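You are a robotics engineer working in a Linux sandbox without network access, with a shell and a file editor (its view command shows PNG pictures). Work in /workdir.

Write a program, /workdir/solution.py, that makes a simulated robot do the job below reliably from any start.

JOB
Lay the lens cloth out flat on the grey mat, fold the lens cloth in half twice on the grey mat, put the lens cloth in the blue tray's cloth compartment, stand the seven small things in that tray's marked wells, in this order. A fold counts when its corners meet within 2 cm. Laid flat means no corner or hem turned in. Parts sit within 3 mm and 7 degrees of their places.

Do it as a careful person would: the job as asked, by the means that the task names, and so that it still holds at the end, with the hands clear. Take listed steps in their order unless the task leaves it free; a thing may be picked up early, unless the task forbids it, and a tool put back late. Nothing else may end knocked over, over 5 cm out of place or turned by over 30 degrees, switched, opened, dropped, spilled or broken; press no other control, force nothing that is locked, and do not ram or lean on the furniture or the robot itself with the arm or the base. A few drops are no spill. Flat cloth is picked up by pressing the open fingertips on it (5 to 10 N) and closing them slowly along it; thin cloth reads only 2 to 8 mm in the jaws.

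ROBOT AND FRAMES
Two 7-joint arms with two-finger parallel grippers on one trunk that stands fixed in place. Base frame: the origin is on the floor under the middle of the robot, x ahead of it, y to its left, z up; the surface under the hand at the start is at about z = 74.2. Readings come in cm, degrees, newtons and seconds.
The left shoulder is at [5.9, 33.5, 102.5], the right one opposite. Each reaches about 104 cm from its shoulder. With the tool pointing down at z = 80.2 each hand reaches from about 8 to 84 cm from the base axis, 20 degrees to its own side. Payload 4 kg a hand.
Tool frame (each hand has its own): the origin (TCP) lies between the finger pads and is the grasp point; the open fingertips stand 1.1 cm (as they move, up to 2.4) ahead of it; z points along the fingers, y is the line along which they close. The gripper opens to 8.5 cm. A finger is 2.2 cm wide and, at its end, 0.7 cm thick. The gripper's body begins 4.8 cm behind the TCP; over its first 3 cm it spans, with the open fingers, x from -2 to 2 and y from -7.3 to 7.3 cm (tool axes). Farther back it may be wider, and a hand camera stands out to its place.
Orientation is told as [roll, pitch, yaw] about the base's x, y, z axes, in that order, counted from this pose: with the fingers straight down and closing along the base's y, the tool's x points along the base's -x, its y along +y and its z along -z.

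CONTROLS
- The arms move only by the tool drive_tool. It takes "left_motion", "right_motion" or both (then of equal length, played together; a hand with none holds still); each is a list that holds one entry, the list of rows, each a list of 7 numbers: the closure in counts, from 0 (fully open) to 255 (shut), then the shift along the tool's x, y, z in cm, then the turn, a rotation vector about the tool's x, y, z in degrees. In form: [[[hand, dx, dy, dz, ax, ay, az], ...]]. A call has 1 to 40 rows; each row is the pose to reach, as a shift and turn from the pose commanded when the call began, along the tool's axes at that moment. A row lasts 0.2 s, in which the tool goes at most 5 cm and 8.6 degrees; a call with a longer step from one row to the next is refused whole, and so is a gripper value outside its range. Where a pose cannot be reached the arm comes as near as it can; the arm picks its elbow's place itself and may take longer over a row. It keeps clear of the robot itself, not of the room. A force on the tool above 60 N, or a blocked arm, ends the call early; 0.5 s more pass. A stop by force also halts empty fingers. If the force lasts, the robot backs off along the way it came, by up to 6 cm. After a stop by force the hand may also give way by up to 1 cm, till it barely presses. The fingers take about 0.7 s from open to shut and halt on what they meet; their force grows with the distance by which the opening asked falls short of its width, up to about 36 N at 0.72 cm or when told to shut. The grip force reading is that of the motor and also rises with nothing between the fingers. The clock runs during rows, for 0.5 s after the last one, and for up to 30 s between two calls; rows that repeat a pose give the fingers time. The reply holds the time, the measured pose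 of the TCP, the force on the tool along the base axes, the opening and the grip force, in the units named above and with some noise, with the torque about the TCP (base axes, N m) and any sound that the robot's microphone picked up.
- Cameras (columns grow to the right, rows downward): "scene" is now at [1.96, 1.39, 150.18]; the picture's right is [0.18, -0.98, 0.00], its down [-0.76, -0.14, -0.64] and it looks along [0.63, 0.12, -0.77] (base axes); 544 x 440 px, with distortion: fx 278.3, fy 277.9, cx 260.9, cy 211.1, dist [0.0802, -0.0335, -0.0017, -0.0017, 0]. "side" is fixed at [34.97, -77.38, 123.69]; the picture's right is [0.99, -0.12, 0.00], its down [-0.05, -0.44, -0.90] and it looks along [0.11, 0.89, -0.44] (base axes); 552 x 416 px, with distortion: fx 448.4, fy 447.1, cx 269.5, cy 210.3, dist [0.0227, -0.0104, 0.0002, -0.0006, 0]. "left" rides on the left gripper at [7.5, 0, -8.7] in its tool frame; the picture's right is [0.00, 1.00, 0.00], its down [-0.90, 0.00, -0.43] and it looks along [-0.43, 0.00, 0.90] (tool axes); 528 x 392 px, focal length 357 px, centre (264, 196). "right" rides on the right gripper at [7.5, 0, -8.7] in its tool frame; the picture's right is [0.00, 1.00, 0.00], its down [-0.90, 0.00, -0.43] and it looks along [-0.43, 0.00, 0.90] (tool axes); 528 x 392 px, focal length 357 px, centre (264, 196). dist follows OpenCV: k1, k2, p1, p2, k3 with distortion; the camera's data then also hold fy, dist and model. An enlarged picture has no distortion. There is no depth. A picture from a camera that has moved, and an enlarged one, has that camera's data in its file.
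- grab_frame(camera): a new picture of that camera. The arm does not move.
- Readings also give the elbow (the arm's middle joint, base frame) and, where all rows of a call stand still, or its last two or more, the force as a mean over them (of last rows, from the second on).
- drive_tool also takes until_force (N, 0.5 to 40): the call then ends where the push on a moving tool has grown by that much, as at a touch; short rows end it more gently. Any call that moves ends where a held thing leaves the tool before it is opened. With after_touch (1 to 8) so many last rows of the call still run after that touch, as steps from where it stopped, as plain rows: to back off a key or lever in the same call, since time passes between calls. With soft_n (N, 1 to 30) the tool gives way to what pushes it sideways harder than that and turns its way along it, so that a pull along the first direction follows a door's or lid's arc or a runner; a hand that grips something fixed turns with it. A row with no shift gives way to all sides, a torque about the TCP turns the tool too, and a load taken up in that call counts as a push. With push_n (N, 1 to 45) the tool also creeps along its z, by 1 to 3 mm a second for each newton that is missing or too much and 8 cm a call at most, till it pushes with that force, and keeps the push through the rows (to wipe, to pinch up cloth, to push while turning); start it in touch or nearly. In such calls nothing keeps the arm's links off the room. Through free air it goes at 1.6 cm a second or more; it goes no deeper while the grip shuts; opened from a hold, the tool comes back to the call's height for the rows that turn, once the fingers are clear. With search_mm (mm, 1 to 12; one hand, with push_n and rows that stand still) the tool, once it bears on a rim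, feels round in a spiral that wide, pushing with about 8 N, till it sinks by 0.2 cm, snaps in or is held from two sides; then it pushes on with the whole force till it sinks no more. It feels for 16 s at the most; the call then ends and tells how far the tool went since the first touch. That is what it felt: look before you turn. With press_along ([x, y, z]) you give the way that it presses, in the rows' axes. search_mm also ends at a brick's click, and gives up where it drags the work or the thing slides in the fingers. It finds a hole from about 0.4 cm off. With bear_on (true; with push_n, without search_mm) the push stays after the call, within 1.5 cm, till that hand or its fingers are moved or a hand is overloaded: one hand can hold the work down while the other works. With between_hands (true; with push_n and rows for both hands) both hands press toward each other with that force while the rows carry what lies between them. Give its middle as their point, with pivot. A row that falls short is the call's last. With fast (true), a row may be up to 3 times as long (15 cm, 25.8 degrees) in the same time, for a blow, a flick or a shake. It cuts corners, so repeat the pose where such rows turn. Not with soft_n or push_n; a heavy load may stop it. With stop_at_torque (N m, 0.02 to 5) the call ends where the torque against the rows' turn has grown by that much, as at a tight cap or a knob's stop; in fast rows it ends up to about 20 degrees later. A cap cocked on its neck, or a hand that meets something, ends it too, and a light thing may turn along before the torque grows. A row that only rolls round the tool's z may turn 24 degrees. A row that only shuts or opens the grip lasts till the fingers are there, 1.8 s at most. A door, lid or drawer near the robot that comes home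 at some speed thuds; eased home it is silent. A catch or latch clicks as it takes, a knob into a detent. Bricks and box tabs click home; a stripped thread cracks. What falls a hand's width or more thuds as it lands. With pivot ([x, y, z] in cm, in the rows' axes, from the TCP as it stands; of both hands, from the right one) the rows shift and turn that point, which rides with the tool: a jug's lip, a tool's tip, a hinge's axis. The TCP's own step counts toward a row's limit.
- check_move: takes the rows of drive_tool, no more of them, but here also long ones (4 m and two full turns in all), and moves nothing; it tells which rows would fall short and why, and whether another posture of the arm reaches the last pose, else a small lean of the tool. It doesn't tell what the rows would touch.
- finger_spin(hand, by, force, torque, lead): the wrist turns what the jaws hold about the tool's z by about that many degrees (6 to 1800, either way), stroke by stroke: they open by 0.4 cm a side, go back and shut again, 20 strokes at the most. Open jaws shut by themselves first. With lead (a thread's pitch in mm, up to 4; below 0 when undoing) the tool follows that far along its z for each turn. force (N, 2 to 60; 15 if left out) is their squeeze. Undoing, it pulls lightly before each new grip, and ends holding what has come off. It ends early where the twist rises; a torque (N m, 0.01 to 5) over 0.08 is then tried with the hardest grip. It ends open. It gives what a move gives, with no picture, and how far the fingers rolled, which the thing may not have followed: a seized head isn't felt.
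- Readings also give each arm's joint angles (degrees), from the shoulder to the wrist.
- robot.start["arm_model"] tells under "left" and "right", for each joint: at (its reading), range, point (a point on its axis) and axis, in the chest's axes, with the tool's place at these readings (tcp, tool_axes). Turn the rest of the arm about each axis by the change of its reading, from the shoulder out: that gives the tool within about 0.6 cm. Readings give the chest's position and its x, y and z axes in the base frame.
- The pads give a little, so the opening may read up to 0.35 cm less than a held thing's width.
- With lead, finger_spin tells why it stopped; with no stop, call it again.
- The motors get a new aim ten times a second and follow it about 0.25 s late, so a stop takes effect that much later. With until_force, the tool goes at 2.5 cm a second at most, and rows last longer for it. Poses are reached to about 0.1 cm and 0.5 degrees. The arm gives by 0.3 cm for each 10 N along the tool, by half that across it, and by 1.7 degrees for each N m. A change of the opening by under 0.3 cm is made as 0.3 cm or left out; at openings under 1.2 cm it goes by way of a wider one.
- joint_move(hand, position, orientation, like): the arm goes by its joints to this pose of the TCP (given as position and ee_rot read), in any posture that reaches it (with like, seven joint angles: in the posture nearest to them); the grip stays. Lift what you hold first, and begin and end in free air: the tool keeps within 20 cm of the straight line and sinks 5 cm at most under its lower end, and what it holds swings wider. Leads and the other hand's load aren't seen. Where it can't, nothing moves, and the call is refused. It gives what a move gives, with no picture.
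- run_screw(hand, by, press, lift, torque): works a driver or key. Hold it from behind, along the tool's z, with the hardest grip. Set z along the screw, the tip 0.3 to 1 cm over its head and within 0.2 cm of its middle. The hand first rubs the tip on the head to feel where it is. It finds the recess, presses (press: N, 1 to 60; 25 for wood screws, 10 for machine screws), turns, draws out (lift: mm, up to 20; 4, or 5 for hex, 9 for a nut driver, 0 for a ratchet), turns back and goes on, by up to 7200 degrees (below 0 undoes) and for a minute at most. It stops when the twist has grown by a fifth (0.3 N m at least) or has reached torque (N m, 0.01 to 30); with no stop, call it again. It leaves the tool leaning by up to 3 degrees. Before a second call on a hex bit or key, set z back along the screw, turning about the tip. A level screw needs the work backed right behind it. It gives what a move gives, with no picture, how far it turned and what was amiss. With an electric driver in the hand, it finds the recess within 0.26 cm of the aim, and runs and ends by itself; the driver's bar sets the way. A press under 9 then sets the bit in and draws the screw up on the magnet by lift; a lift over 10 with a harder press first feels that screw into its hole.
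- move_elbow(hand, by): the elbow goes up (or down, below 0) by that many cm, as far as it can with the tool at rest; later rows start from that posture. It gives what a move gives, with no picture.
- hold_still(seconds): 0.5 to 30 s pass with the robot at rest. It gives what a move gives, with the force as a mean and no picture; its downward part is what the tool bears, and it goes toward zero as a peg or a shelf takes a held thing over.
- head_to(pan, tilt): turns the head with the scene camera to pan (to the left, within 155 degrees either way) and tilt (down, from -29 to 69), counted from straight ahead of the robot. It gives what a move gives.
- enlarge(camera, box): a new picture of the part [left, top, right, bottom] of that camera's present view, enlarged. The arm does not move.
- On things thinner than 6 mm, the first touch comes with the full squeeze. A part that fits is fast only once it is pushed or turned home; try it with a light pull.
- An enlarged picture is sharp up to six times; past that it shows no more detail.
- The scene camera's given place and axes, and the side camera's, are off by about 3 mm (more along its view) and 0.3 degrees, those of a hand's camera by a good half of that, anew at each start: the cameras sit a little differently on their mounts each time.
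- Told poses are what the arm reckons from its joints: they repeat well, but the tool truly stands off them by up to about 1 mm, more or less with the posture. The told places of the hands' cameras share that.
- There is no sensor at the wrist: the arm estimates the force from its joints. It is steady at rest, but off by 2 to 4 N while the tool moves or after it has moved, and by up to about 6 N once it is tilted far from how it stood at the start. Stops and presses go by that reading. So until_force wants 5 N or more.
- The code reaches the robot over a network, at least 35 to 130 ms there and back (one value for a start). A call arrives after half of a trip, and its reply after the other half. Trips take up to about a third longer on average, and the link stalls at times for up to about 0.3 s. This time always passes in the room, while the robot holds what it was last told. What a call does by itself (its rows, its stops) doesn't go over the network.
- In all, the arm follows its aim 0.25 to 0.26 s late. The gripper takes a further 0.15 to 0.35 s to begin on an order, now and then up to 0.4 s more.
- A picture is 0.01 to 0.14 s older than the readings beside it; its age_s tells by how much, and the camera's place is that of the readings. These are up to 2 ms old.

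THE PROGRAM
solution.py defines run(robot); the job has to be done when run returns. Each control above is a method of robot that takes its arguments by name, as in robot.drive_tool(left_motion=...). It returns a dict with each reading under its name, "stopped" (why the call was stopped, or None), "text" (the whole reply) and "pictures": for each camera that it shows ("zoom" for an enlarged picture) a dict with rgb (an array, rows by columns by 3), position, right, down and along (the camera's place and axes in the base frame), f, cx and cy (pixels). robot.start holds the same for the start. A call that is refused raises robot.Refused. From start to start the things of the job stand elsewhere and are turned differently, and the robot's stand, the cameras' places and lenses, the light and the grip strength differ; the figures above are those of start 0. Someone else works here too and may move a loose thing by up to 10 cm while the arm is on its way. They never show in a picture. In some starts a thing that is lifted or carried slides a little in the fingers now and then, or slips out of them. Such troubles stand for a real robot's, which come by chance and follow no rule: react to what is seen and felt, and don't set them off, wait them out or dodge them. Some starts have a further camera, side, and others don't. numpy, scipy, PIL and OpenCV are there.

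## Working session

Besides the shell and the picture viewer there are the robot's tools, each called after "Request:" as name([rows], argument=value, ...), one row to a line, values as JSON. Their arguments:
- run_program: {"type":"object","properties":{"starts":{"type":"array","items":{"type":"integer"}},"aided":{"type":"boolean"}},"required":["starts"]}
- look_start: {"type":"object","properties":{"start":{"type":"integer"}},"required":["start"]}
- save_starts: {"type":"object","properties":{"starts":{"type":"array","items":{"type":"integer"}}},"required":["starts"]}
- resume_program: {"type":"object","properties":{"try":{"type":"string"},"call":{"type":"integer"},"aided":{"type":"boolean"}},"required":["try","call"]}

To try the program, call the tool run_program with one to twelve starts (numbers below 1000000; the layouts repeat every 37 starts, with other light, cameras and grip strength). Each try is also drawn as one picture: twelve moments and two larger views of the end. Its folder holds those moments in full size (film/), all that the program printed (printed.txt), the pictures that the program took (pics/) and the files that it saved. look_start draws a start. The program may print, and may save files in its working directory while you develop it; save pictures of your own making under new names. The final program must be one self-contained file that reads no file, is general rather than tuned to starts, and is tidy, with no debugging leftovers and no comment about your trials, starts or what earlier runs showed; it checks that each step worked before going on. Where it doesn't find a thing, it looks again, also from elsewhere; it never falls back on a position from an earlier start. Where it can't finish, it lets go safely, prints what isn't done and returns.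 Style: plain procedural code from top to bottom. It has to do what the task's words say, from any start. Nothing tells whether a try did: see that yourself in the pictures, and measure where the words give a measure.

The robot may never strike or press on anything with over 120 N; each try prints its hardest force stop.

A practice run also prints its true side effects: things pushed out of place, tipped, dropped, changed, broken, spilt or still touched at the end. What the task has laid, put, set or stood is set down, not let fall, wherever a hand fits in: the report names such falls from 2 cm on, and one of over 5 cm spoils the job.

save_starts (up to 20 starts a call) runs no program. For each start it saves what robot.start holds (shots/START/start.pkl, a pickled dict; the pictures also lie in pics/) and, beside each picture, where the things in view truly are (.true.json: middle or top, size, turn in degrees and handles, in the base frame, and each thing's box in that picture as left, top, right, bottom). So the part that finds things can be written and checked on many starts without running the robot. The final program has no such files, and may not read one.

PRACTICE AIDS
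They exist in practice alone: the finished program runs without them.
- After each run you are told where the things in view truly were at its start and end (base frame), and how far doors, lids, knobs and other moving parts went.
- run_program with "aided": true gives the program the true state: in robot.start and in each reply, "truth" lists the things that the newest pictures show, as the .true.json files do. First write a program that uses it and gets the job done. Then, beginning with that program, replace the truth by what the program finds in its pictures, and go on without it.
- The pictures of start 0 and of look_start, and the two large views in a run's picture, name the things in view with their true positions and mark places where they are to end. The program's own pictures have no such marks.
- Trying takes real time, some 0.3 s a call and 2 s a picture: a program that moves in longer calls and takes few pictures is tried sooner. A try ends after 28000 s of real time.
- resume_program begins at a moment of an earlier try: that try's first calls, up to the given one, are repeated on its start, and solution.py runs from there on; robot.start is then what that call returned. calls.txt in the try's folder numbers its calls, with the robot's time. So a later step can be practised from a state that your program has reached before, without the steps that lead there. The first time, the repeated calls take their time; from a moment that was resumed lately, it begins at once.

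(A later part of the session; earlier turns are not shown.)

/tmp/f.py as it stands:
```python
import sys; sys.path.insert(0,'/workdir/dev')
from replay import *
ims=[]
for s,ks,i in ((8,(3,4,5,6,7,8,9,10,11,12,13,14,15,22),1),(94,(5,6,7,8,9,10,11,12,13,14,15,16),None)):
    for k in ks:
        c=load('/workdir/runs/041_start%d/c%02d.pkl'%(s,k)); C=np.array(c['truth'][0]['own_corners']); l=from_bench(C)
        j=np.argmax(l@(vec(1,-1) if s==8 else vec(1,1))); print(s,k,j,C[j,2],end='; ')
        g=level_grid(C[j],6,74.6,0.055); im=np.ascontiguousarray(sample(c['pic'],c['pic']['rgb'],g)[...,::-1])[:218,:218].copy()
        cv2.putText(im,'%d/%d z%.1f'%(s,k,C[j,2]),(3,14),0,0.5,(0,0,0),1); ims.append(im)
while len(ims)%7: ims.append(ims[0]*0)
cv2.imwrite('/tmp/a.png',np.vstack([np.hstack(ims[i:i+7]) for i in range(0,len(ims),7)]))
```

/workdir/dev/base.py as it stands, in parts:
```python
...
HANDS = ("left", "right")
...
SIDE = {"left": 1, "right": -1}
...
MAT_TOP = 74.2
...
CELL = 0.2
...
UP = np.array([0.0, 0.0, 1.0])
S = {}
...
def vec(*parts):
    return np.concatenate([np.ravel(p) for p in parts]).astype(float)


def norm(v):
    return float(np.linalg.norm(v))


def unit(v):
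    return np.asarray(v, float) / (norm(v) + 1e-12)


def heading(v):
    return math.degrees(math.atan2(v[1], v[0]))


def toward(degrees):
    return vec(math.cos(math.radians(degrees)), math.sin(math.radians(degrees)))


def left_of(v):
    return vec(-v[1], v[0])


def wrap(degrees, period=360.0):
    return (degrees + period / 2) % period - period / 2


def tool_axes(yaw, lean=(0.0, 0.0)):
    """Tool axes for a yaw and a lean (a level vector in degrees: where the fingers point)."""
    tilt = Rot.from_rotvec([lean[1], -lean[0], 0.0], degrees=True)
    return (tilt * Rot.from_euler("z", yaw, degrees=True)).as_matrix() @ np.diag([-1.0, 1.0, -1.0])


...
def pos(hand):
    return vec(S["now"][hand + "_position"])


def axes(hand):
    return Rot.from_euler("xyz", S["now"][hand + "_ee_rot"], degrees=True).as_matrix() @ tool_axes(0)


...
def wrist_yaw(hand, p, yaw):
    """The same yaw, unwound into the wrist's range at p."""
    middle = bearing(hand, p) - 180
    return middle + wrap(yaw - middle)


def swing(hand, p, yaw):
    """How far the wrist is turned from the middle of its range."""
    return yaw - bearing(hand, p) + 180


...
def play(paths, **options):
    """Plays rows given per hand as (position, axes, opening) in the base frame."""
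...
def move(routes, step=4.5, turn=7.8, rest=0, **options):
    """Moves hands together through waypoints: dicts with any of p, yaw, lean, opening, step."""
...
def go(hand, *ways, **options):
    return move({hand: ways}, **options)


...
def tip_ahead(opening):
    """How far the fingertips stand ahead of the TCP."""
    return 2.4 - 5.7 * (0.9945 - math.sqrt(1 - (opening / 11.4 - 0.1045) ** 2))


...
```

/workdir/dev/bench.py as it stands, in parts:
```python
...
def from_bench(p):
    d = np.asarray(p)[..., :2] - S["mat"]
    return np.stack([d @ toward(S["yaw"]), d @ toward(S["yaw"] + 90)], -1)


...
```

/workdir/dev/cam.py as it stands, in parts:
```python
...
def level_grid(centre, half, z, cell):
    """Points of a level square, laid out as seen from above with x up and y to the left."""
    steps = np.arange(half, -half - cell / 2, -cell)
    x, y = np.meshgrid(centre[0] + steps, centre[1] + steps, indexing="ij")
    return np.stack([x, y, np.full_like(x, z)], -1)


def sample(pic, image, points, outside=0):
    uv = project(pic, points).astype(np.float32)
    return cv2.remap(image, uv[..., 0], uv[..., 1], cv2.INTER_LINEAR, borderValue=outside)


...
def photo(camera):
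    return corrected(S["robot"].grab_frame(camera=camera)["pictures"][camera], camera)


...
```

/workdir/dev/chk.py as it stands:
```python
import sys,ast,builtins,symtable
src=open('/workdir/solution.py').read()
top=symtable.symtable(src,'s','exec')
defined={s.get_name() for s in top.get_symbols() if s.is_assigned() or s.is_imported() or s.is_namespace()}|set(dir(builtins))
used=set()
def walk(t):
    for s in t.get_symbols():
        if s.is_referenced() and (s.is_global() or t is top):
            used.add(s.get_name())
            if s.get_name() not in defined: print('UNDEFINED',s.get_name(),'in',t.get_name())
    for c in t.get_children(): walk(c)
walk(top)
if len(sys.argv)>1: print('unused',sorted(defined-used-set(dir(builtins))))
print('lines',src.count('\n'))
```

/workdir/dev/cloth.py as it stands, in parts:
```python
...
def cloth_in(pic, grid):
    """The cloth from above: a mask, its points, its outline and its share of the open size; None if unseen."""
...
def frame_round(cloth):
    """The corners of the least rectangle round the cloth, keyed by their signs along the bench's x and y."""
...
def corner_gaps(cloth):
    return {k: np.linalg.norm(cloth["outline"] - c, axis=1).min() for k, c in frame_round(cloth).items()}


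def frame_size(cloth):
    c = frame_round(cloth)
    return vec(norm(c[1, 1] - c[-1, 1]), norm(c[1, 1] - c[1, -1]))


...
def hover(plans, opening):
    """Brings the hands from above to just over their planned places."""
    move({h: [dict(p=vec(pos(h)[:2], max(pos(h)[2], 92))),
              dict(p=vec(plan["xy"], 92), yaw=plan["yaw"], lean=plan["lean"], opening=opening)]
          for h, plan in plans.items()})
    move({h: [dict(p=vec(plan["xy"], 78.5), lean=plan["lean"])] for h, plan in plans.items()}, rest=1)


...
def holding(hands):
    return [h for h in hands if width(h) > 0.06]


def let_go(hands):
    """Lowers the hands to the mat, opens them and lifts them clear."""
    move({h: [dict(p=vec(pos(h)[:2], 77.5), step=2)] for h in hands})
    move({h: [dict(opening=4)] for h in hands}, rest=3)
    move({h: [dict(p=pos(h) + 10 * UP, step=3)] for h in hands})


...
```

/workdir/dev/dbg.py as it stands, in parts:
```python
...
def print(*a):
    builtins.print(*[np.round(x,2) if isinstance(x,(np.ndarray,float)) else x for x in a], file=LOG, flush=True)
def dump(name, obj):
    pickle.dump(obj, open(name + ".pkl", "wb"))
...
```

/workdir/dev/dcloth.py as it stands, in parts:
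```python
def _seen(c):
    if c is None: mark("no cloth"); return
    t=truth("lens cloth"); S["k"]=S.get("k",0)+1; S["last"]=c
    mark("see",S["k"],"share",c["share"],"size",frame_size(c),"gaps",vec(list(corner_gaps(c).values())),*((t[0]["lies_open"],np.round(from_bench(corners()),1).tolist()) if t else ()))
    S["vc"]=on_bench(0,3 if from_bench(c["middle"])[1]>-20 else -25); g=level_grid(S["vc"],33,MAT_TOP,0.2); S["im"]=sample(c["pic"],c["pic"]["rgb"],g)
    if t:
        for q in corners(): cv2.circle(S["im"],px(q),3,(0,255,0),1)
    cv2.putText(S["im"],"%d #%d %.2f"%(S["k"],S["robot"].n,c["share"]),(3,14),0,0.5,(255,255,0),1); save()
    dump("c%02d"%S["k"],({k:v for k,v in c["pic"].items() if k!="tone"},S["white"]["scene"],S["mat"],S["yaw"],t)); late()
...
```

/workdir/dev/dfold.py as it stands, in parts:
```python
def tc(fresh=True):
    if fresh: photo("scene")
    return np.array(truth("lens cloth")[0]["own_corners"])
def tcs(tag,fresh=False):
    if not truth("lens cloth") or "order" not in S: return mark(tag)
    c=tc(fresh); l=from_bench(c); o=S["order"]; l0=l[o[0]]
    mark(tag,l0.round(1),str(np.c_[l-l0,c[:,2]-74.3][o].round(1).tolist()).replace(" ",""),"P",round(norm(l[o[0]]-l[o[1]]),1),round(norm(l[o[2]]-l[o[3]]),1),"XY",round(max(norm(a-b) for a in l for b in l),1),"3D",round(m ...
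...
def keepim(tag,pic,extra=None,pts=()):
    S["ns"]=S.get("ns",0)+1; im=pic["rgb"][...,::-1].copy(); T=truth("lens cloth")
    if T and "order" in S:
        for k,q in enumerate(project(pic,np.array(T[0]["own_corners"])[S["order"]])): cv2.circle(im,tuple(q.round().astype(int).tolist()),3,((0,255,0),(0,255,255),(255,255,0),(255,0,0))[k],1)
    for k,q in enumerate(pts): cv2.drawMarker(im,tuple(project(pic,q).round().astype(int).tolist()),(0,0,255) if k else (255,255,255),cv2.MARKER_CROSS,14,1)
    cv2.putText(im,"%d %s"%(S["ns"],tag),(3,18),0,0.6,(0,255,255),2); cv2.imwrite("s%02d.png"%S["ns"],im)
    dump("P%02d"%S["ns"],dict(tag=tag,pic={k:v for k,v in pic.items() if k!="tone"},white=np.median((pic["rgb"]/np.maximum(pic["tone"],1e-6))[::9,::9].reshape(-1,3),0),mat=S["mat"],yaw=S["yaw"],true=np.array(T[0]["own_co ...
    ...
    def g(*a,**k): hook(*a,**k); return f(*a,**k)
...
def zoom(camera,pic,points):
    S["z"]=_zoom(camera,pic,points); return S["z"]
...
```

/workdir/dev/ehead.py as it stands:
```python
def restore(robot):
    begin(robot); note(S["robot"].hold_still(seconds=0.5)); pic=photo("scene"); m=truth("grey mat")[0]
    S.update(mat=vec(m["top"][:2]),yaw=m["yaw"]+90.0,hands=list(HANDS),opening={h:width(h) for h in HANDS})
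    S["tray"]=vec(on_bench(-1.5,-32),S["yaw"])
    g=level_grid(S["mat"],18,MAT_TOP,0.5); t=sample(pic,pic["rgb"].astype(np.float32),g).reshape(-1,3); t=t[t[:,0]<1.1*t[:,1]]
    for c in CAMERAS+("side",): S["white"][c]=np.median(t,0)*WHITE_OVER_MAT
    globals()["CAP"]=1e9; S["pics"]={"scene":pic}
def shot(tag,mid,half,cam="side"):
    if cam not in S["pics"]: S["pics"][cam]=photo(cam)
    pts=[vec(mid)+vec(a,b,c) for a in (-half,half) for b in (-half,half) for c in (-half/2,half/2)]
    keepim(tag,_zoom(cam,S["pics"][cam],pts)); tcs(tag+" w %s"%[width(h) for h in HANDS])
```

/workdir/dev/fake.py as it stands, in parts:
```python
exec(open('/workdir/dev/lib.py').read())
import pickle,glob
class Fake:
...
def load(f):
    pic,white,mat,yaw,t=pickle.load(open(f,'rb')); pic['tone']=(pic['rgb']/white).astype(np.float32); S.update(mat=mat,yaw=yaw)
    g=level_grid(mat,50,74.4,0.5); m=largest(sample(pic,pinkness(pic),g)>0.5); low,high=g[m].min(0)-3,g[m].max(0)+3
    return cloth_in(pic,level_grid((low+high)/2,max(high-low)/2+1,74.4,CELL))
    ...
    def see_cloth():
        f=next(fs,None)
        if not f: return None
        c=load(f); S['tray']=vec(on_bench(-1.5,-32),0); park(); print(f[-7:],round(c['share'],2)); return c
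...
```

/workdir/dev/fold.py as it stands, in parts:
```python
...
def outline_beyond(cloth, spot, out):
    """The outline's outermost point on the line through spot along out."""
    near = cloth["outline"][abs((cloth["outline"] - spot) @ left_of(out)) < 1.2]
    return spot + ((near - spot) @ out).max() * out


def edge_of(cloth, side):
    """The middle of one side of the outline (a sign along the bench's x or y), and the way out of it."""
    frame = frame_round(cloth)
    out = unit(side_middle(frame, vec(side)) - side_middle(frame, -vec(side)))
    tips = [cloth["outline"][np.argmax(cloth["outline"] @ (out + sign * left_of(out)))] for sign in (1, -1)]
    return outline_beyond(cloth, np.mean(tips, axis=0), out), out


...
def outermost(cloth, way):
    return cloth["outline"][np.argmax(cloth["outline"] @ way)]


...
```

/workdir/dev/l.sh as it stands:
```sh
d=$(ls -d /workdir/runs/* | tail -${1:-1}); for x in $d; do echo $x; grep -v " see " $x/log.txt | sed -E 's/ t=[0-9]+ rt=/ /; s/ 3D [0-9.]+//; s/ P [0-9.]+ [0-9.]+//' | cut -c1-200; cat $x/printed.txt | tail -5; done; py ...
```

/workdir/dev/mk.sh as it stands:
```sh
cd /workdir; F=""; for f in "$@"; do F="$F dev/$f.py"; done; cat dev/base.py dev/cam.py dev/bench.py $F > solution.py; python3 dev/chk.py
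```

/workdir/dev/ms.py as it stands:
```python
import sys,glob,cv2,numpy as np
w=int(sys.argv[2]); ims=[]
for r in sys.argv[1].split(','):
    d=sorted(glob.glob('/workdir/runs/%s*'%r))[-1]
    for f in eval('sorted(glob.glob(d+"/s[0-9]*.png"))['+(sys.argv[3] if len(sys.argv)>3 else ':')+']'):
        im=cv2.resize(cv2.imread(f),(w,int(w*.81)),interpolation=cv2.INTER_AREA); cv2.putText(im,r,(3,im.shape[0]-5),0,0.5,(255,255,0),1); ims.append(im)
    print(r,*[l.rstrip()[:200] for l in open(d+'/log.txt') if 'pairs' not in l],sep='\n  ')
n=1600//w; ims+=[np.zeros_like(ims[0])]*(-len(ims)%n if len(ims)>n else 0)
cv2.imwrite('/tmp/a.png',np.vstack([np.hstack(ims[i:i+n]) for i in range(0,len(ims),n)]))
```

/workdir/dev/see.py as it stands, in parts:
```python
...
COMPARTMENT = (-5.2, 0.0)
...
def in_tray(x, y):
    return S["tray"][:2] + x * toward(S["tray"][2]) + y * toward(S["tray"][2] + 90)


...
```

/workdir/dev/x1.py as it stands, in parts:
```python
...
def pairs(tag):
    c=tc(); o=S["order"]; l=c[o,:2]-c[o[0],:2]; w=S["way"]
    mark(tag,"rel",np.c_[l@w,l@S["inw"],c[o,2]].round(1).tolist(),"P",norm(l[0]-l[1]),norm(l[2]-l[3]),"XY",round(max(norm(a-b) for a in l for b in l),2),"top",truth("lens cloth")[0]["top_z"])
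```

View /tmp/a.png

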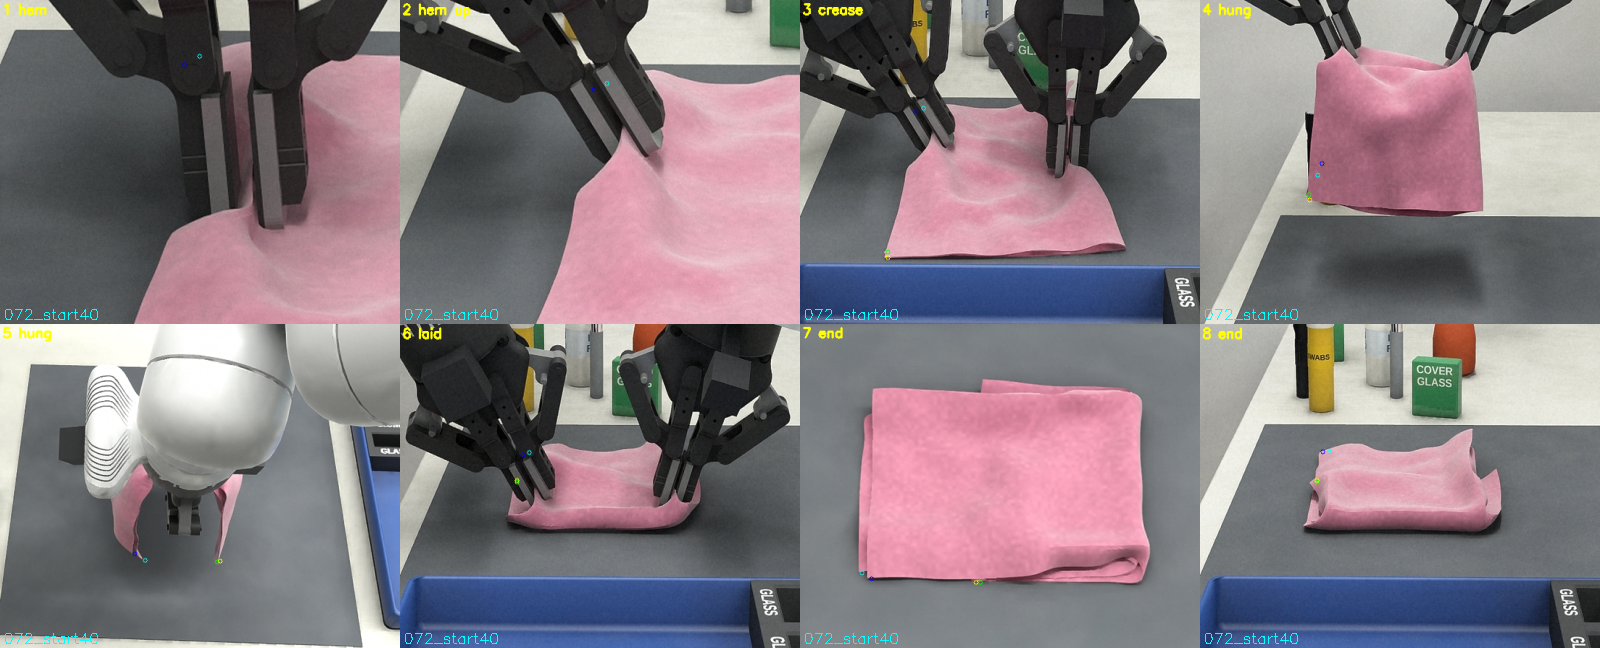

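```bash
cd /workdir; cat > /tmp/new.py <<'EOF'
def scoop(hand, edge, inward, yaw, layers):
    """Pins the cloth with one finger while the other sweeps its edge up against it, so that all layers are held."""
    def tilt(gap):
        return (math.degrees(0.075 * layers / (max(gap, 1.5) + 0.7)) + 0.5) * inward

    xy = edge + (SCOOP_OPENING / 2 - 0.5) * inward
    hover({hand: dict(xy=xy, yaw=yaw, lean=tilt(SCOOP_OPENING))}, SCOOP_OPENING)
    go(hand, dict(p=vec(xy, MAT_TOP + 0.075 * layers + 0.15 + tip_ahead(SCOOP_OPENING)), step=1))
    gaps = vec([SCOOP_OPENING] * 4, np.linspace(SCOOP_OPENING, 1.5, 9), 1.5, 0.5, 0.5)
    play({hand: [(pos(hand) + vec((SCOOP_OPENING - g) / 2 * inward - 2.4 * np.radians(tilt(g) - tilt(SCOOP_OPENING)), 0),
                  tool_axes(yaw, tilt(g)), g * (g > 1)) for g in gaps]}, push_n=8)
    return pos(hand)[:2] + 2.4 * axes(hand)[:2, 2]


def held_at(tips, height, lean):
    """The waypoint that brings the shut fingertips to that height over the mat at tips."""
    return dict(p=vec(tips, MAT_TOP + height) - 2.4 * tool_axes(0, lean)[:, 2], lean=lean, step=2)


def open_corners(middle, ahead):
    """The near and the far corner on the cloth's left, as the head sees them, or None."""
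    grid = level_grid(middle, 14, MAT_TOP + 0.2, CELL)
    cloth = cloth_in(zoom("scene", S["scene"], grid[::140, ::140]), grid)
    return cloth and np.array([outermost(cloth, 1.5 * left_of(ahead) + sign * ahead) for sign in (-1, 1)])


def fold_again(cloth, pairs):
    """Lifts the doubled cloth by its hems and its fold, lays its right half down turned over and its left half on that."""
    ahead = left_of(unit(pairs["right"] - pairs["left"]))
    left = left_of(ahead)
    line = outline_beyond(cloth, pairs["left"] + 4 * ahead, left) - UPPER_FLAP * left
    edges = [outline_beyond(cloth, line, sign * ahead) for sign in (-1, 1)]
    near, far = "right", "left"
    leans, tips = {near: 25 * ahead, far: -22 * ahead}, {}
    tips[near] = scoop(near, edges[0], ahead, wrist_yaw(near, edges[0], heading(ahead) - 90), 2)
    go(near, held_at(tips[near], 1.2, 33 * ahead), rest=1)
    tips[far] = scoop(far, edges[1], -ahead, wrist_yaw(far, edges[1], heading(ahead) - 90), 2)

    def carry(*stops, **options):
        move({h: [held_at(tips[h] + shift, height, leans[h] + roll * left) for shift, height, roll in stops] for h in HANDS},
             **options)

    end = (7.5 - UPPER_FLAP - (line - S["mat"]) @ left) * left
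    carry((0, 5, 0), (0, 20, 0), (end + 17 * left, 20, 0), rest=3); look("hung")
    if len(holding(HANDS)) < 2:
        return let_go(HANDS)
    carry((end + 12.5 * left, 16.5, 0), (end + 6 * left, 11, 5), (end + 1 * left, 7, 10), rest=2)
    middle = (tips[near] + tips[far]) / 2 + end + UPPER_FLAP * left
    lower = open_corners(middle, ahead); look("lower", lower)
    end = end + ((lower.mean(0) - middle) @ left) * left + ((lower[0] - pairs["left"]) @ ahead) * ahead
    carry((end + 7 * left, 6.5, 10), (end + 6.5 * left, 4.5, 10), (end + 4 * left, 2.5, 10), (end + 1.8 * left, 1.4, 10), rest=2)
    upper = open_corners(middle, ahead); look("upper", upper)
    miss = lower - upper
    end = end + 1.8 * left + miss[0] - 0.2 * left
    carry((end, 1.2, 5), rest=1); look("laid")
    move({h: [dict(opening=3.0)] for h in HANDS}, rest=3)
    move({h: [dict(p=pos(h) - 5 * axes(h)[:, 2], step=1.5), dict(p=pos(h) - 5 * axes(h)[:, 2] + 8 * UP)] for h in HANDS})


def carry_to_tray(cloth):
    """Takes the folded cloth by its last fold, trails it over the tray's wall and lays it in the compartment."""
    hand, (edge, out), way = "right", edge_of(cloth, (0, -1)), toward(S["tray"][2] - 90)
    edge = outline_beyond(cloth, edge - 1.5 * left_of(out), out)
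    yaw = min((wrist_yaw(hand, edge, heading(out) + quarter) for quarter in (0 + 90, -90)), key=lambda y: abs(swing(hand, edge, y)))
    tips = scoop(hand, edge, -out, yaw, 4); look("scoop")
    yaw += wrap(heading(way) - heading(out))
    go(hand, held_at(tips + 2 * out, 3.5, -10 * out), rest=1)
    if not holding([hand]):
        return let_go([hand])
    goal = in_tray(*COMPARTMENT) - 1.0 * left_of(way)
    path = ((-15, 6.5, 10), (-7, 6.5, 10), (-1, 4, 10), (3, 1.5, 7), (4.2, 0.55, 5))
    go(hand, *[{**held_at(goal + s * way, height, -lean * way), "yaw": yaw, "step": 1.5} for s, height, lean in path], turn=5); look("in")
    play({hand: [(pos(hand) + vec(g / 2 * way, 0), axes(hand), g) for g in (1.5, 2.5, 3.5, 4.5, 4.5, 4.5, 4.5)]}); look("open")
    go(hand, dict(p=pos(hand) + 4 * UP, step=1.5), dict(p=pos(hand) + 12 * UP))
EOF
cat > /tmp/hd.py <<'EOF'
SCOOP_OPENING=4.5
UPPER_FLAP=9.0
def look(tag,pts=None):
    M=vec(pos("right")[:2],76)
    if pts is not None:
        print("     seen",from_bench(pts).round(1).tolist(),"hands",[from_bench(pos(h)).round(1).tolist() for h in HANDS]); keepim(tag,S["z"],None,[vec(q,74.4) for q in pts]); keepim(tag+" hand",photo("right"))
    shot(tag,M+vec(3,0,0),11 if tag not in("hung",) else 18)
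EOF
cat > /tmp/run.py <<'EOF'
def run(robot):
    restore(robot); c=tc(False); l=from_bench(c); S["order"]=list(np.argsort(l[:,1])[[1,0,3,2]])
    cloth=see_cloth(); c=tc(False)[S["order"]][:,:2]; tcs("start")
    fold_again(cloth,dict(right=c[:2].mean(0),left=c[2:].mean(0)))
    cloth=see_cloth(); keepim("fold2",cloth["pic"]); shot("fold2",vec(cloth["middle"],76),11)
    carry_to_tray(cloth)
    cloth=see_cloth(); keepim("tray",cloth["pic"]); tcs("tray")
EOF
cat /tmp/hd.py /tmp/new.py /tmp/run.py > dev/e50.py; sh dev/mk.sh see things cloth fold main dbg dcloth dfold ehead e50
```

```text
lines 1941
```

Request:
resume_program(try="066_start40", call=124, aided=true)

```text
start 40: the program ran to its end; ended at 343 s after 50 calls; force stops 0; side effects: none; picture: runs/073_start40/film.png
truly, at the start (base frame, cm): lens cloth middle [67.0, 28.2, 75.9], its own corners [[61.4, 36.9, 74.1], [68.5, 30.5, 74.1], [72.9, 15.4, 74.1], [63.7, 25.0, 76.2]], 20% lying open; grey mat top [51.5, -5.5, 74.2], turned -90.0 degrees; blue tray's cloth compartment top [44.8, -37.5, 74.4], turned -90.0 degrees; air blower middle [49.9, 32.1, 79.2], turned -85.0 degrees; lens fluid bottle middle [42.6, 27.9, 78.6], turned -23.0 degrees; swab tube middle [37.2, 18.6, 78.5], turned -102.0 degrees; pen torch middle [35.2, 23.0, 78.1], turned -118.0 degrees; lens brush middle [44.2, 23.0, 78.4], turned -74.0 degrees; cover glass box middle [48.1, 17.1, 76.5], turned -14.0 degrees; cover glass box middle [37.0, 38.6, 76.5], turned 97.0 degrees
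truly, at the end (base frame, cm): lens cloth middle [44.3, -38.1, 75.3], its own corners [[38.0, -31.5, 74.5], [37.7, -34.6, 74.6], [36.8, -30.6, 74.5], [37.7, -31.4, 74.6]], 21% lying open; grey mat top [51.5, -5.5, 74.2], turned -90.0 degrees; blue tray's cloth compartment top [44.8, -37.7, 74.4], turned -90.0 degrees; air blower middle [49.9, 32.1, 79.2], turned -85.0 degrees; lens fluid bottle middle [42.6, 27.9, 78.6], turned -23.0 degrees; swab tube middle [37.2, 18.6, 78.5], turned -102.0 degrees; pen torch middle [35.2, 23.0, 78.1], turned -118.0 degrees; lens brush middle [44.2, 23.0, 78.4], turned -74.0 degrees; cover glass box middle [48.1, 17.1, 76.5], turned -14.0 degrees; cover glass box middle [37.0, 38.6, 76.5], turned 97.0 degrees; lens care tray middle [50.0, -37.6, 75.7], turned -90.0 degrees
```

```bash
cd /workdir; sh dev/l.sh 1 320
```

```text
/workdir/runs/073_start40
   settle right
#7 9 start [-13.3 -13.4] [[0.0,0.0,0.0],[0.2,-0.9,0.0],[0.3,29.5,0.0],[-0.1,28.8,0.0]] XY 30.4 top 76.7
#19 130 hung w [0.15, 0.36] [-13.1  11.3] [[0.0,0.0,3.8],[0.1,-0.1,3.3],[-0.3,10.7,17.5],[-0.5,10.2,18.6]] XY 10.8 top 96.2
     seen [[-11.4, 6.1], [-3.0, 8.3]] hands [[-1.9, -1.1], [-10.8, -0.7]]
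#23 157 lower w [0.15, 0.36] [-11.6   5.9] [[0.0,0.0,0.0],[-0.1,-0.4,0.0],[-1.4,0.5,5.3],[-1.6,-0.1,6.3]] XY 1.6 top 83.9
     seen [[-10.6, 7.7], [2.6, 7.9]] hands [[-0.0, -0.5], [-9.0, -0.2]]
#27 184 upper w [0.15, 0.36] [-11.5   4. ] [[0.0,0.0,0.1],[-0.2,1.5,0.0],[0.7,3.4,0.0],[0.5,2.5,0.7]] XY 3.5 top 78.3
#29 194 laid w [0.15, 0.36] [-11.7   2.9] [[0.0,0.0,0.1],[0.0,2.6,0.0],[0.3,3.3,0.0],[0.2,2.2,0.3]] XY 3.3 top 78.1
   settle right
#36 229 fold2 w [2.96, 3.04] [-11.8   2.9] [[0.0,0.0,0.1],[0.1,2.6,0.0],[0.1,3.7,0.0],[0.2,3.2,0.2]] XY 3.7 top 78.3
#41 274 scoop w [3.0, 0.97] [-12.   3.] [[0.0,0.0,0.1],[0.2,2.5,0.0],[0.0,4.3,0.0],[0.2,3.8,0.1]] XY 4.3 top 79.1
#44 336 in w [3.0, 0.36] [-13.6 -28.2] [[0.0,0.0,0.3],[0.3,3.0,0.2],[-1.0,3.8,0.2],[0.4,2.9,0.5]] XY 3.9 top 79.0
#46 352 open w [2.96, 4.48] [-13.7 -29. ] [[0.0,0.0,0.3],[0.3,3.1,0.2],[-1.0,3.9,0.2],[0.0,3.1,0.3]] XY 4.0 top 78.7
#50 363 tray [-13.8 -29.1] [[0.0,0.0,0.3],[0.3,3.1,0.2],[-0.9,4.0,0.2],[0.0,3.2,0.3]] XY 4.1 top 78.7
```

View /tmp/a.png

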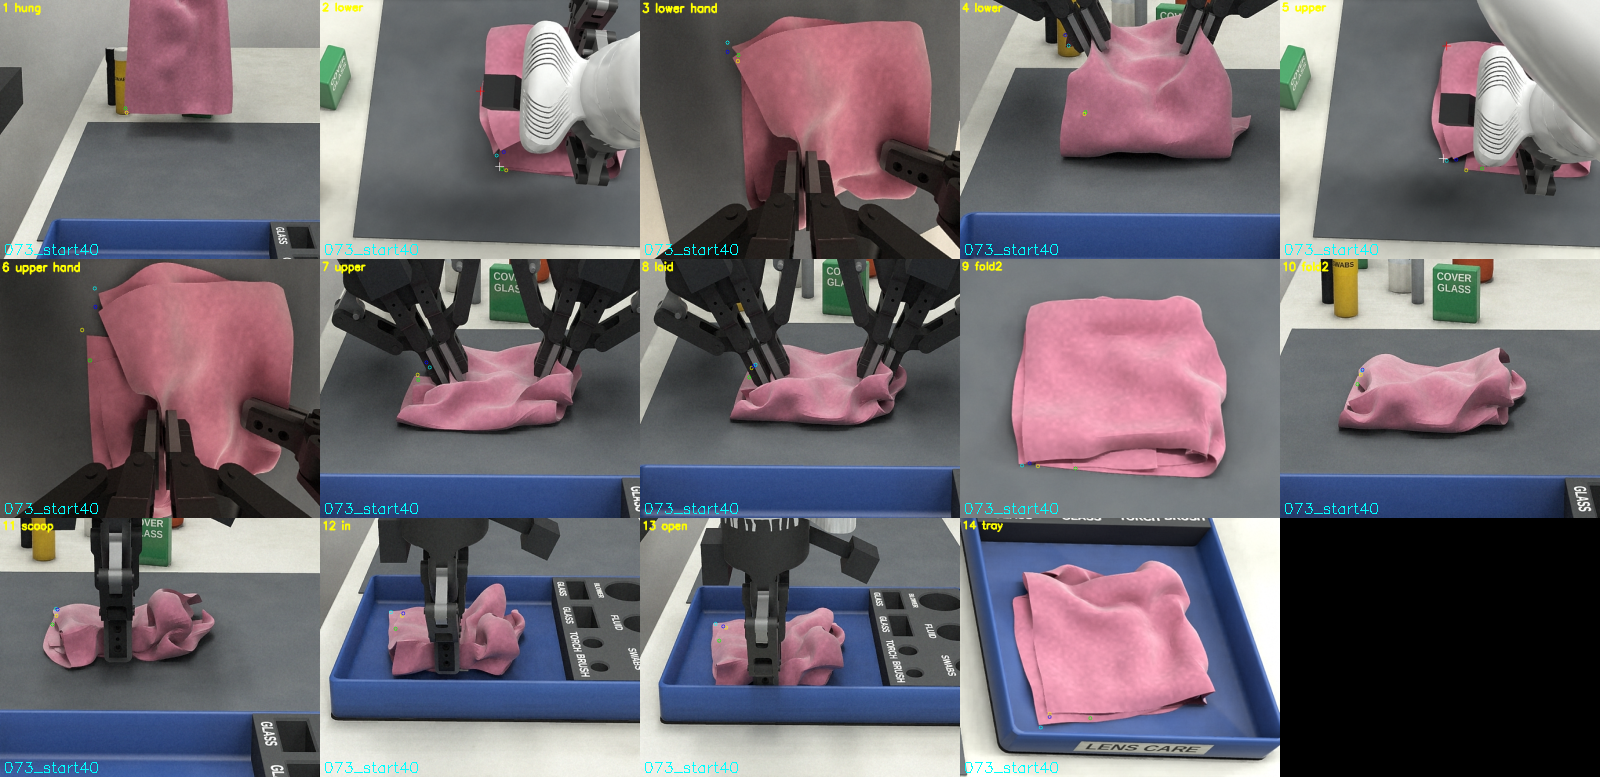

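```bash
cd /workdir; python3 - <<'EOF'
s=open('dev/e50.py').read()
a=s.index('    end = (7.5 - UPPER_FLAP'); b=s.index('    move({h: [dict(opening=3.0)] for h in HANDS}, rest=3)')
s=s[:a]+'''    end = (7.5 - 11.4 - (line - S["mat"]) @ left) * left
    carry((0, 5, 0), (0, 18, 0), (end + 19 * left, 18, 0), rest=3); look("hung")
    if len(holding(HANDS)) < 2:
        return let_go(HANDS)
    carry((end + 16 * left, 14.3, 0), (end + 7.5 * left, 7.4, 8)); look("lower")
    carry((end + 3 * left, 3.3, 10), (end, 1.3, 10)); look("laid")
'''+s[b:]
s=s.replace('''line = outline_beyond(cloth, pairs["left"] + 4 * ahead, left) - UPPER_FLAP * left''','''line = np.mean([outline_beyond(cloth, pairs[h] + 4 * ahead, SIDE[h] * left) for h in HANDS], axis=0) + 3.5 * left''')
s=s.replace('''print("     seen"''','''print("     seen"''').replace('''    shot(tag,M+''','''    print("      hand",from_bench(pos("right")).round(1))
    shot(tag,M+''')
open('dev/e51.py','w').write(s)
EOF
sh dev/mk.sh see things cloth fold main dbg dcloth dfold ehead e51
```

```text
lines 1935
```

Request:
resume_program(try="066_start40", call=124, aided=true)

```text
start 40: the program ran to its end; ended at 339 s after 43 calls; force stops 0; side effects: none; picture: runs/074_start40/film.png
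truly, at the start (base frame, cm): lens cloth middle [67.0, 28.2, 75.9], its own corners [[61.4, 36.9, 74.1], [68.5, 30.5, 74.1], [72.9, 15.4, 74.1], [63.7, 25.0, 76.2]], 20% lying open; grey mat top [51.5, -5.5, 74.2], turned -90.0 degrees; blue tray's cloth compartment top [44.8, -37.5, 74.4], turned -90.0 degrees; air blower middle [49.9, 32.1, 79.2], turned -85.0 degrees; lens fluid bottle middle [42.6, 27.9, 78.6], turned -23.0 degrees; swab tube middle [37.2, 18.6, 78.5], turned -102.0 degrees; pen torch middle [35.2, 23.0, 78.1], turned -118.0 degrees; lens brush middle [44.2, 23.0, 78.4], turned -74.0 degrees; cover glass box middle [48.1, 17.1, 76.5], turned -14.0 degrees; cover glass box middle [37.0, 38.6, 76.5], turned 97.0 degrees
truly, at the end (base frame, cm): lens cloth middle [44.8, -37.9, 75.1], its own corners [[38.1, -29.8, 74.5], [38.0, -30.4, 74.6], [36.8, -31.9, 74.5], [38.3, -33.1, 75.1]], 25% lying open; grey mat top [51.5, -5.5, 74.2], turned -90.0 degrees; blue tray's cloth compartment top [44.8, -37.7, 74.4], turned -90.0 degrees; air blower middle [49.9, 32.1, 79.2], turned -85.0 degrees; lens fluid bottle middle [42.6, 27.9, 78.6], turned -23.0 degrees; swab tube middle [37.2, 18.6, 78.5], turned -102.0 degrees; pen torch middle [35.2, 23.0, 78.1], turned -118.0 degrees; lens brush middle [44.2, 23.0, 78.4], turned -74.0 degrees; cover glass box middle [48.1, 17.1, 76.5], turned -14.0 degrees; cover glass box middle [37.0, 38.6, 76.5], turned 97.0 degrees; lens care tray middle [50.0, -37.7, 75.7], turned -90.0 degrees
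```

```bash
cd /workdir; sh dev/l.sh 1 320
```

```text
/workdir/runs/074_start40
   settle right
#7 9 start [-13.3 -13.4] [[0.0,0.0,0.0],[0.2,-0.9,0.0],[0.3,29.5,0.0],[-0.1,28.8,0.0]] XY 30.4 top 76.7
      hand [-10.9  15.1]
#19 160 hung w [0.21, 0.32] [-12.9  12.5] [[0.0,0.0,3.6],[0.3,-0.3,3.1],[-0.6,6.9,11.4],[0.1,7.8,12.2]] XY 8.1 top 94.0
      hand [-10.8   3.3]
#21 178 lower w [0.21, 0.32] [-12.    8.9] [[0.0,0.0,0.1],[0.1,-0.4,0.0],[-0.8,-2.1,1.0],[-0.1,-1.0,1.9]] XY 2.2 top 84.1
      hand [-10.8  -4.2]
#23 194 laid w [0.21, 0.32] [-12.2   7.8] [[0.0,0.0,0.1],[0.1,0.4,0.0],[-1.1,-1.8,0.0],[-0.5,-2.0,0.2]] XY 2.5 top 77.9
#29 219 fold2 w [3.0, 3.04] [-12.2   7.9] [[0.0,0.0,0.1],[0.1,0.3,0.0],[-1.1,-1.9,0.0],[-0.4,-1.7,0.3]] XY 2.5 top 77.4
      hand [-6.7 -3.2]
#34 258 scoop w [3.0, 0.61] [-12.2   8. ] [[0.0,0.0,0.2],[0.1,0.2,0.0],[-1.3,-1.8,0.0],[-0.2,-2.0,0.9]] XY 2.4 top 78.3
      hand [ -7.6 -36.4]
#37 316 in w [3.0, 0.32] [-13.4 -24.6] [[0.0,0.0,0.3],[0.1,0.6,0.2],[-1.2,-1.6,0.2],[0.4,-2.6,0.7]] XY 3.2 top 78.7
      hand [ -7.7 -38.5]
#39 330 open w [3.0, 4.48] [-13.5 -24.7] [[0.0,0.0,0.3],[0.2,0.6,0.2],[-1.1,-1.5,0.2],[0.3,-2.5,0.8]] XY 3.1 top 77.5
#43 344 tray [-13.5 -24.9] [[0.0,0.0,0.3],[0.1,0.6,0.2],[-1.2,-1.5,0.2],[0.3,-2.7,0.8]] XY 3.3 top 77.7
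```

View /tmp/a.png

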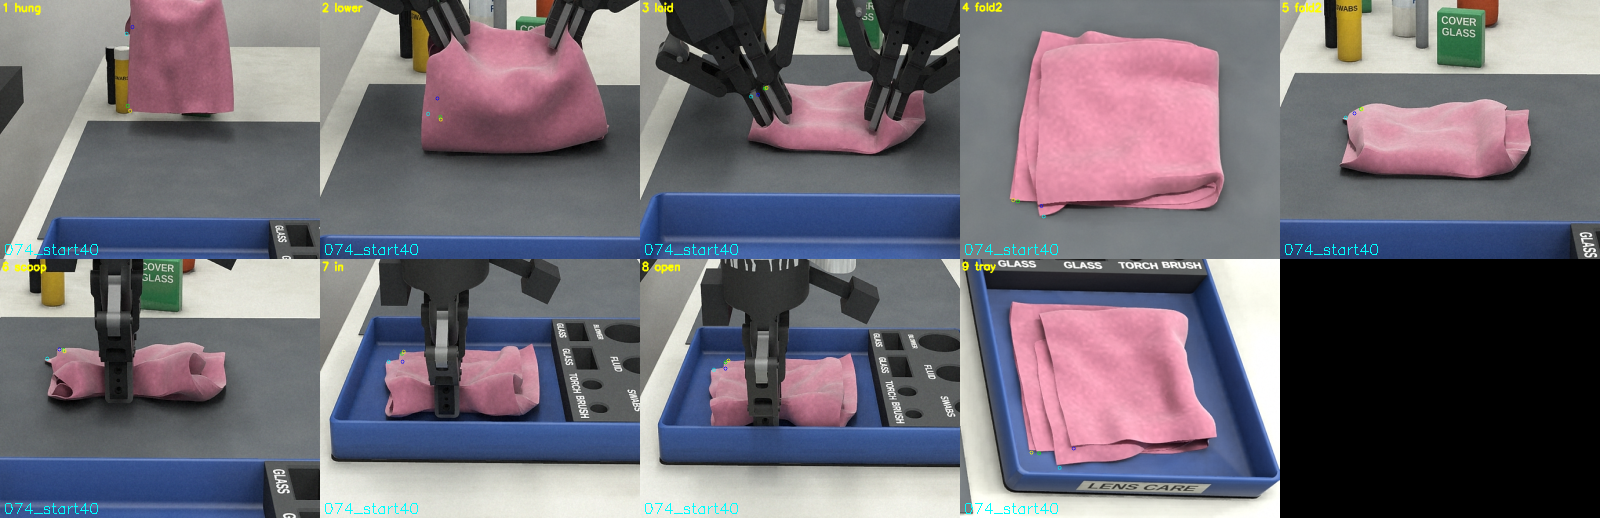

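```bash
cd /workdir; cat dev/lib.py; ls runs/*/c0*.pkl | cut -d/ -f2 | cut -d_ -f1 | sort | uniq -c; cat > dev/fl.py <<'EOF'
exec(open('/workdir/dev/lib.py').read())
import glob,pickle
rows=[]
for f in sorted(glob.glob('/workdir/runs/0[3-9]*/c[0-9]*.pkl')):
    try: pic,white,mat,yaw,t=pickle.load(open(f,'rb'))
    except Exception as e: continue
    if not t or t[0]['lies_open']<0.88: continue
    S.update(mat=mat,yaw=yaw); pic['tone']=(pic['rgb']/white).astype(np.float32)
    c=np.array(t[0]['own_corners'])
    cloth=cloth_in(pic,level_grid(c.mean(0),24,MAT_TOP+0.2,CELL))
    if cloth is None or cloth['share']<0.92 or min(frame_size(cloth))<28.8: continue
    fr=frame_round(cloth); g=corner_gaps(cloth)
    for k,q in fr.items():
        j=np.argmin(np.linalg.norm(c[:,:2]-q,axis=1))
        near=cloth['outline'][np.linalg.norm(cloth['outline']-q,axis=1)<g[k]+1.5]
        ang=min((np.linalg.norm(cloth['points']-p,axis=1)<1.5).sum() for p in near)*CELL**2/(math.pi*1.5**2)*360
        inward=unit(cloth['middle']-q)
        crop=sample(pic,pic['rgb'],level_grid(q+2*inward,5,MAT_TOP+0.2,0.08))
        rows.append(dict(f=f[14:],k=k,gap=g[k],d=norm(c[j,:2]-q),z=c[j,2]-74.3,ang=ang,crop=crop,open=t[0]['lies_open'],share=cloth['share'],size=min(frame_size(cloth))))
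pickle.dump(rows,open('/tmp/rows.pkl','wb'))
R=[r for r in rows if r['gap']>0.9 and r['gap']<2.6 or r['d']>1.8 and r['gap']<2.6]
R.sort(key=lambda r:r['gap']); print(len(rows),len(R))
ims=[]
for r in R[::max(1,len(R)//96+1)]:
    im=r['crop'][...,::-1].copy(); cv2.putText(im,"g%.1f a%d"%(r['gap'],r['ang']),(2,12),0,0.45,(0,255,255),1); cv2.putText(im,"d%.1f z%.1f"%(r['d'],r['z']),(2,122),0,0.45,(0,255,0) if r['d']<2 else (255,0,0),1); ims.append(im)
ims+=[np.zeros_like(ims[0])]*(-len(ims)%12)
cv2.imwrite('/tmp/a.png',np.vstack([np.hstack(ims[i:i+12]) for i in range(0,len(ims),12)]))
EOF
python3 dev/fl.py
```

```text
import os
for _f in ("base","cam","bench","see","things","cloth","fold","main"):
    _p=f"/workdir/dev/{_f}.py"
    if os.path.exists(_p): exec(compile(open(_p).read(),_p,"exec"))
     88 026
     55 027
      1 028
      1 029
      1 030
      1 031
      1 032
      1 033
      1 034
      1 035
      1 037
      1 038
    108 040
    108 041
    108 069
      4 070
    107 071
      2 072
      3 073
      3 074
968 278
```

View /tmp/a.png

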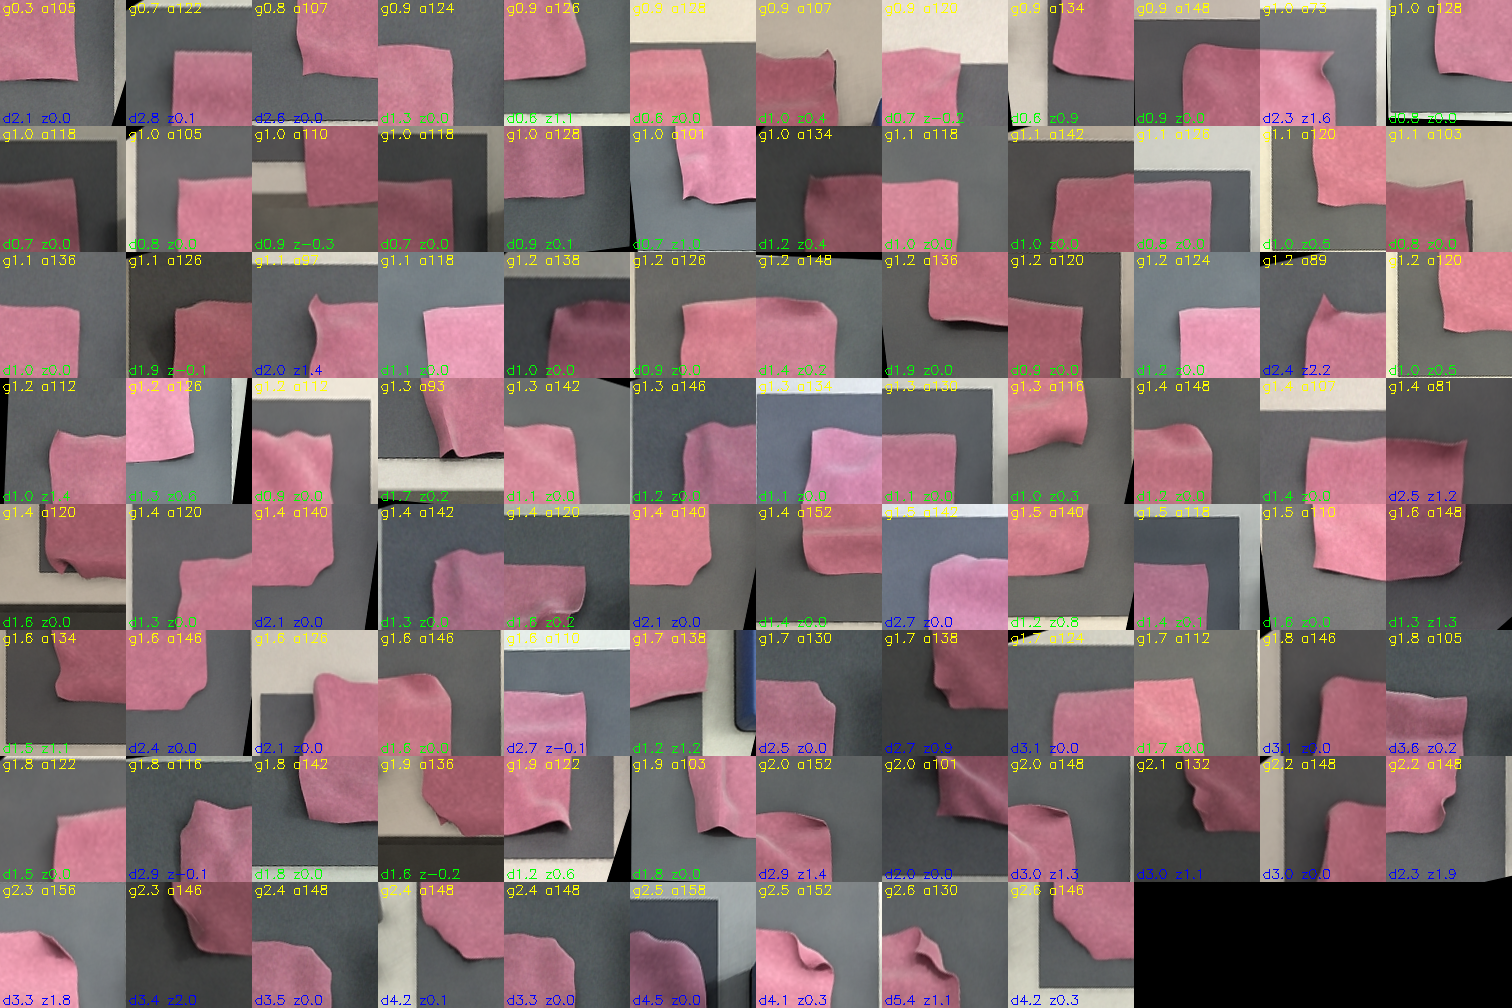

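```bash
cd /workdir; python3 - <<'EOF'
s=open('dev/fl.py').read()
s=s.replace("        inward=unit(","""        ang=0; o=cloth['outline']; near=o[np.linalg.norm(o-q,axis=1)<7]; ax=[unit(q-fr[-k[0],k[1]]),unit(q-fr[k[0],-k[1]])]
        lg=(sum((near@a).max() for a in ax)-(near@sum(ax)).max())/2**0.5
        inward=unit(""").replace("gap=g[k],","gap=g[k],lg=lg,")
s=s.replace("R=[r for r in rows if r['gap']>0.9 and r['gap']<2.6 or r['d']>1.8 and r['gap']<2.6]","R=[r for r in rows if r['gap']<2.4 and (0.55<r['lg']<1.5 or r['gap']>1.5 and r['lg']<1.5)]; print(np.histogram([r['lg'] for r in rows if r['gap']<2.4],np.arange(0,2,.2))[0])")
s=s.replace("R.sort(key=lambda r:r['gap'])","R.sort(key=lambda r:r['lg'])").replace('''"g%.1f a%d"%(r['gap'],r['ang'])''','''"l%.2f g%.1f"%(r['lg'],r['gap'])''')
open('dev/fl.py','w').write(s)
EOF
python3 dev/fl.py
```

```text
[274 269 169  72  51  45  23   7   0]
968 244
```

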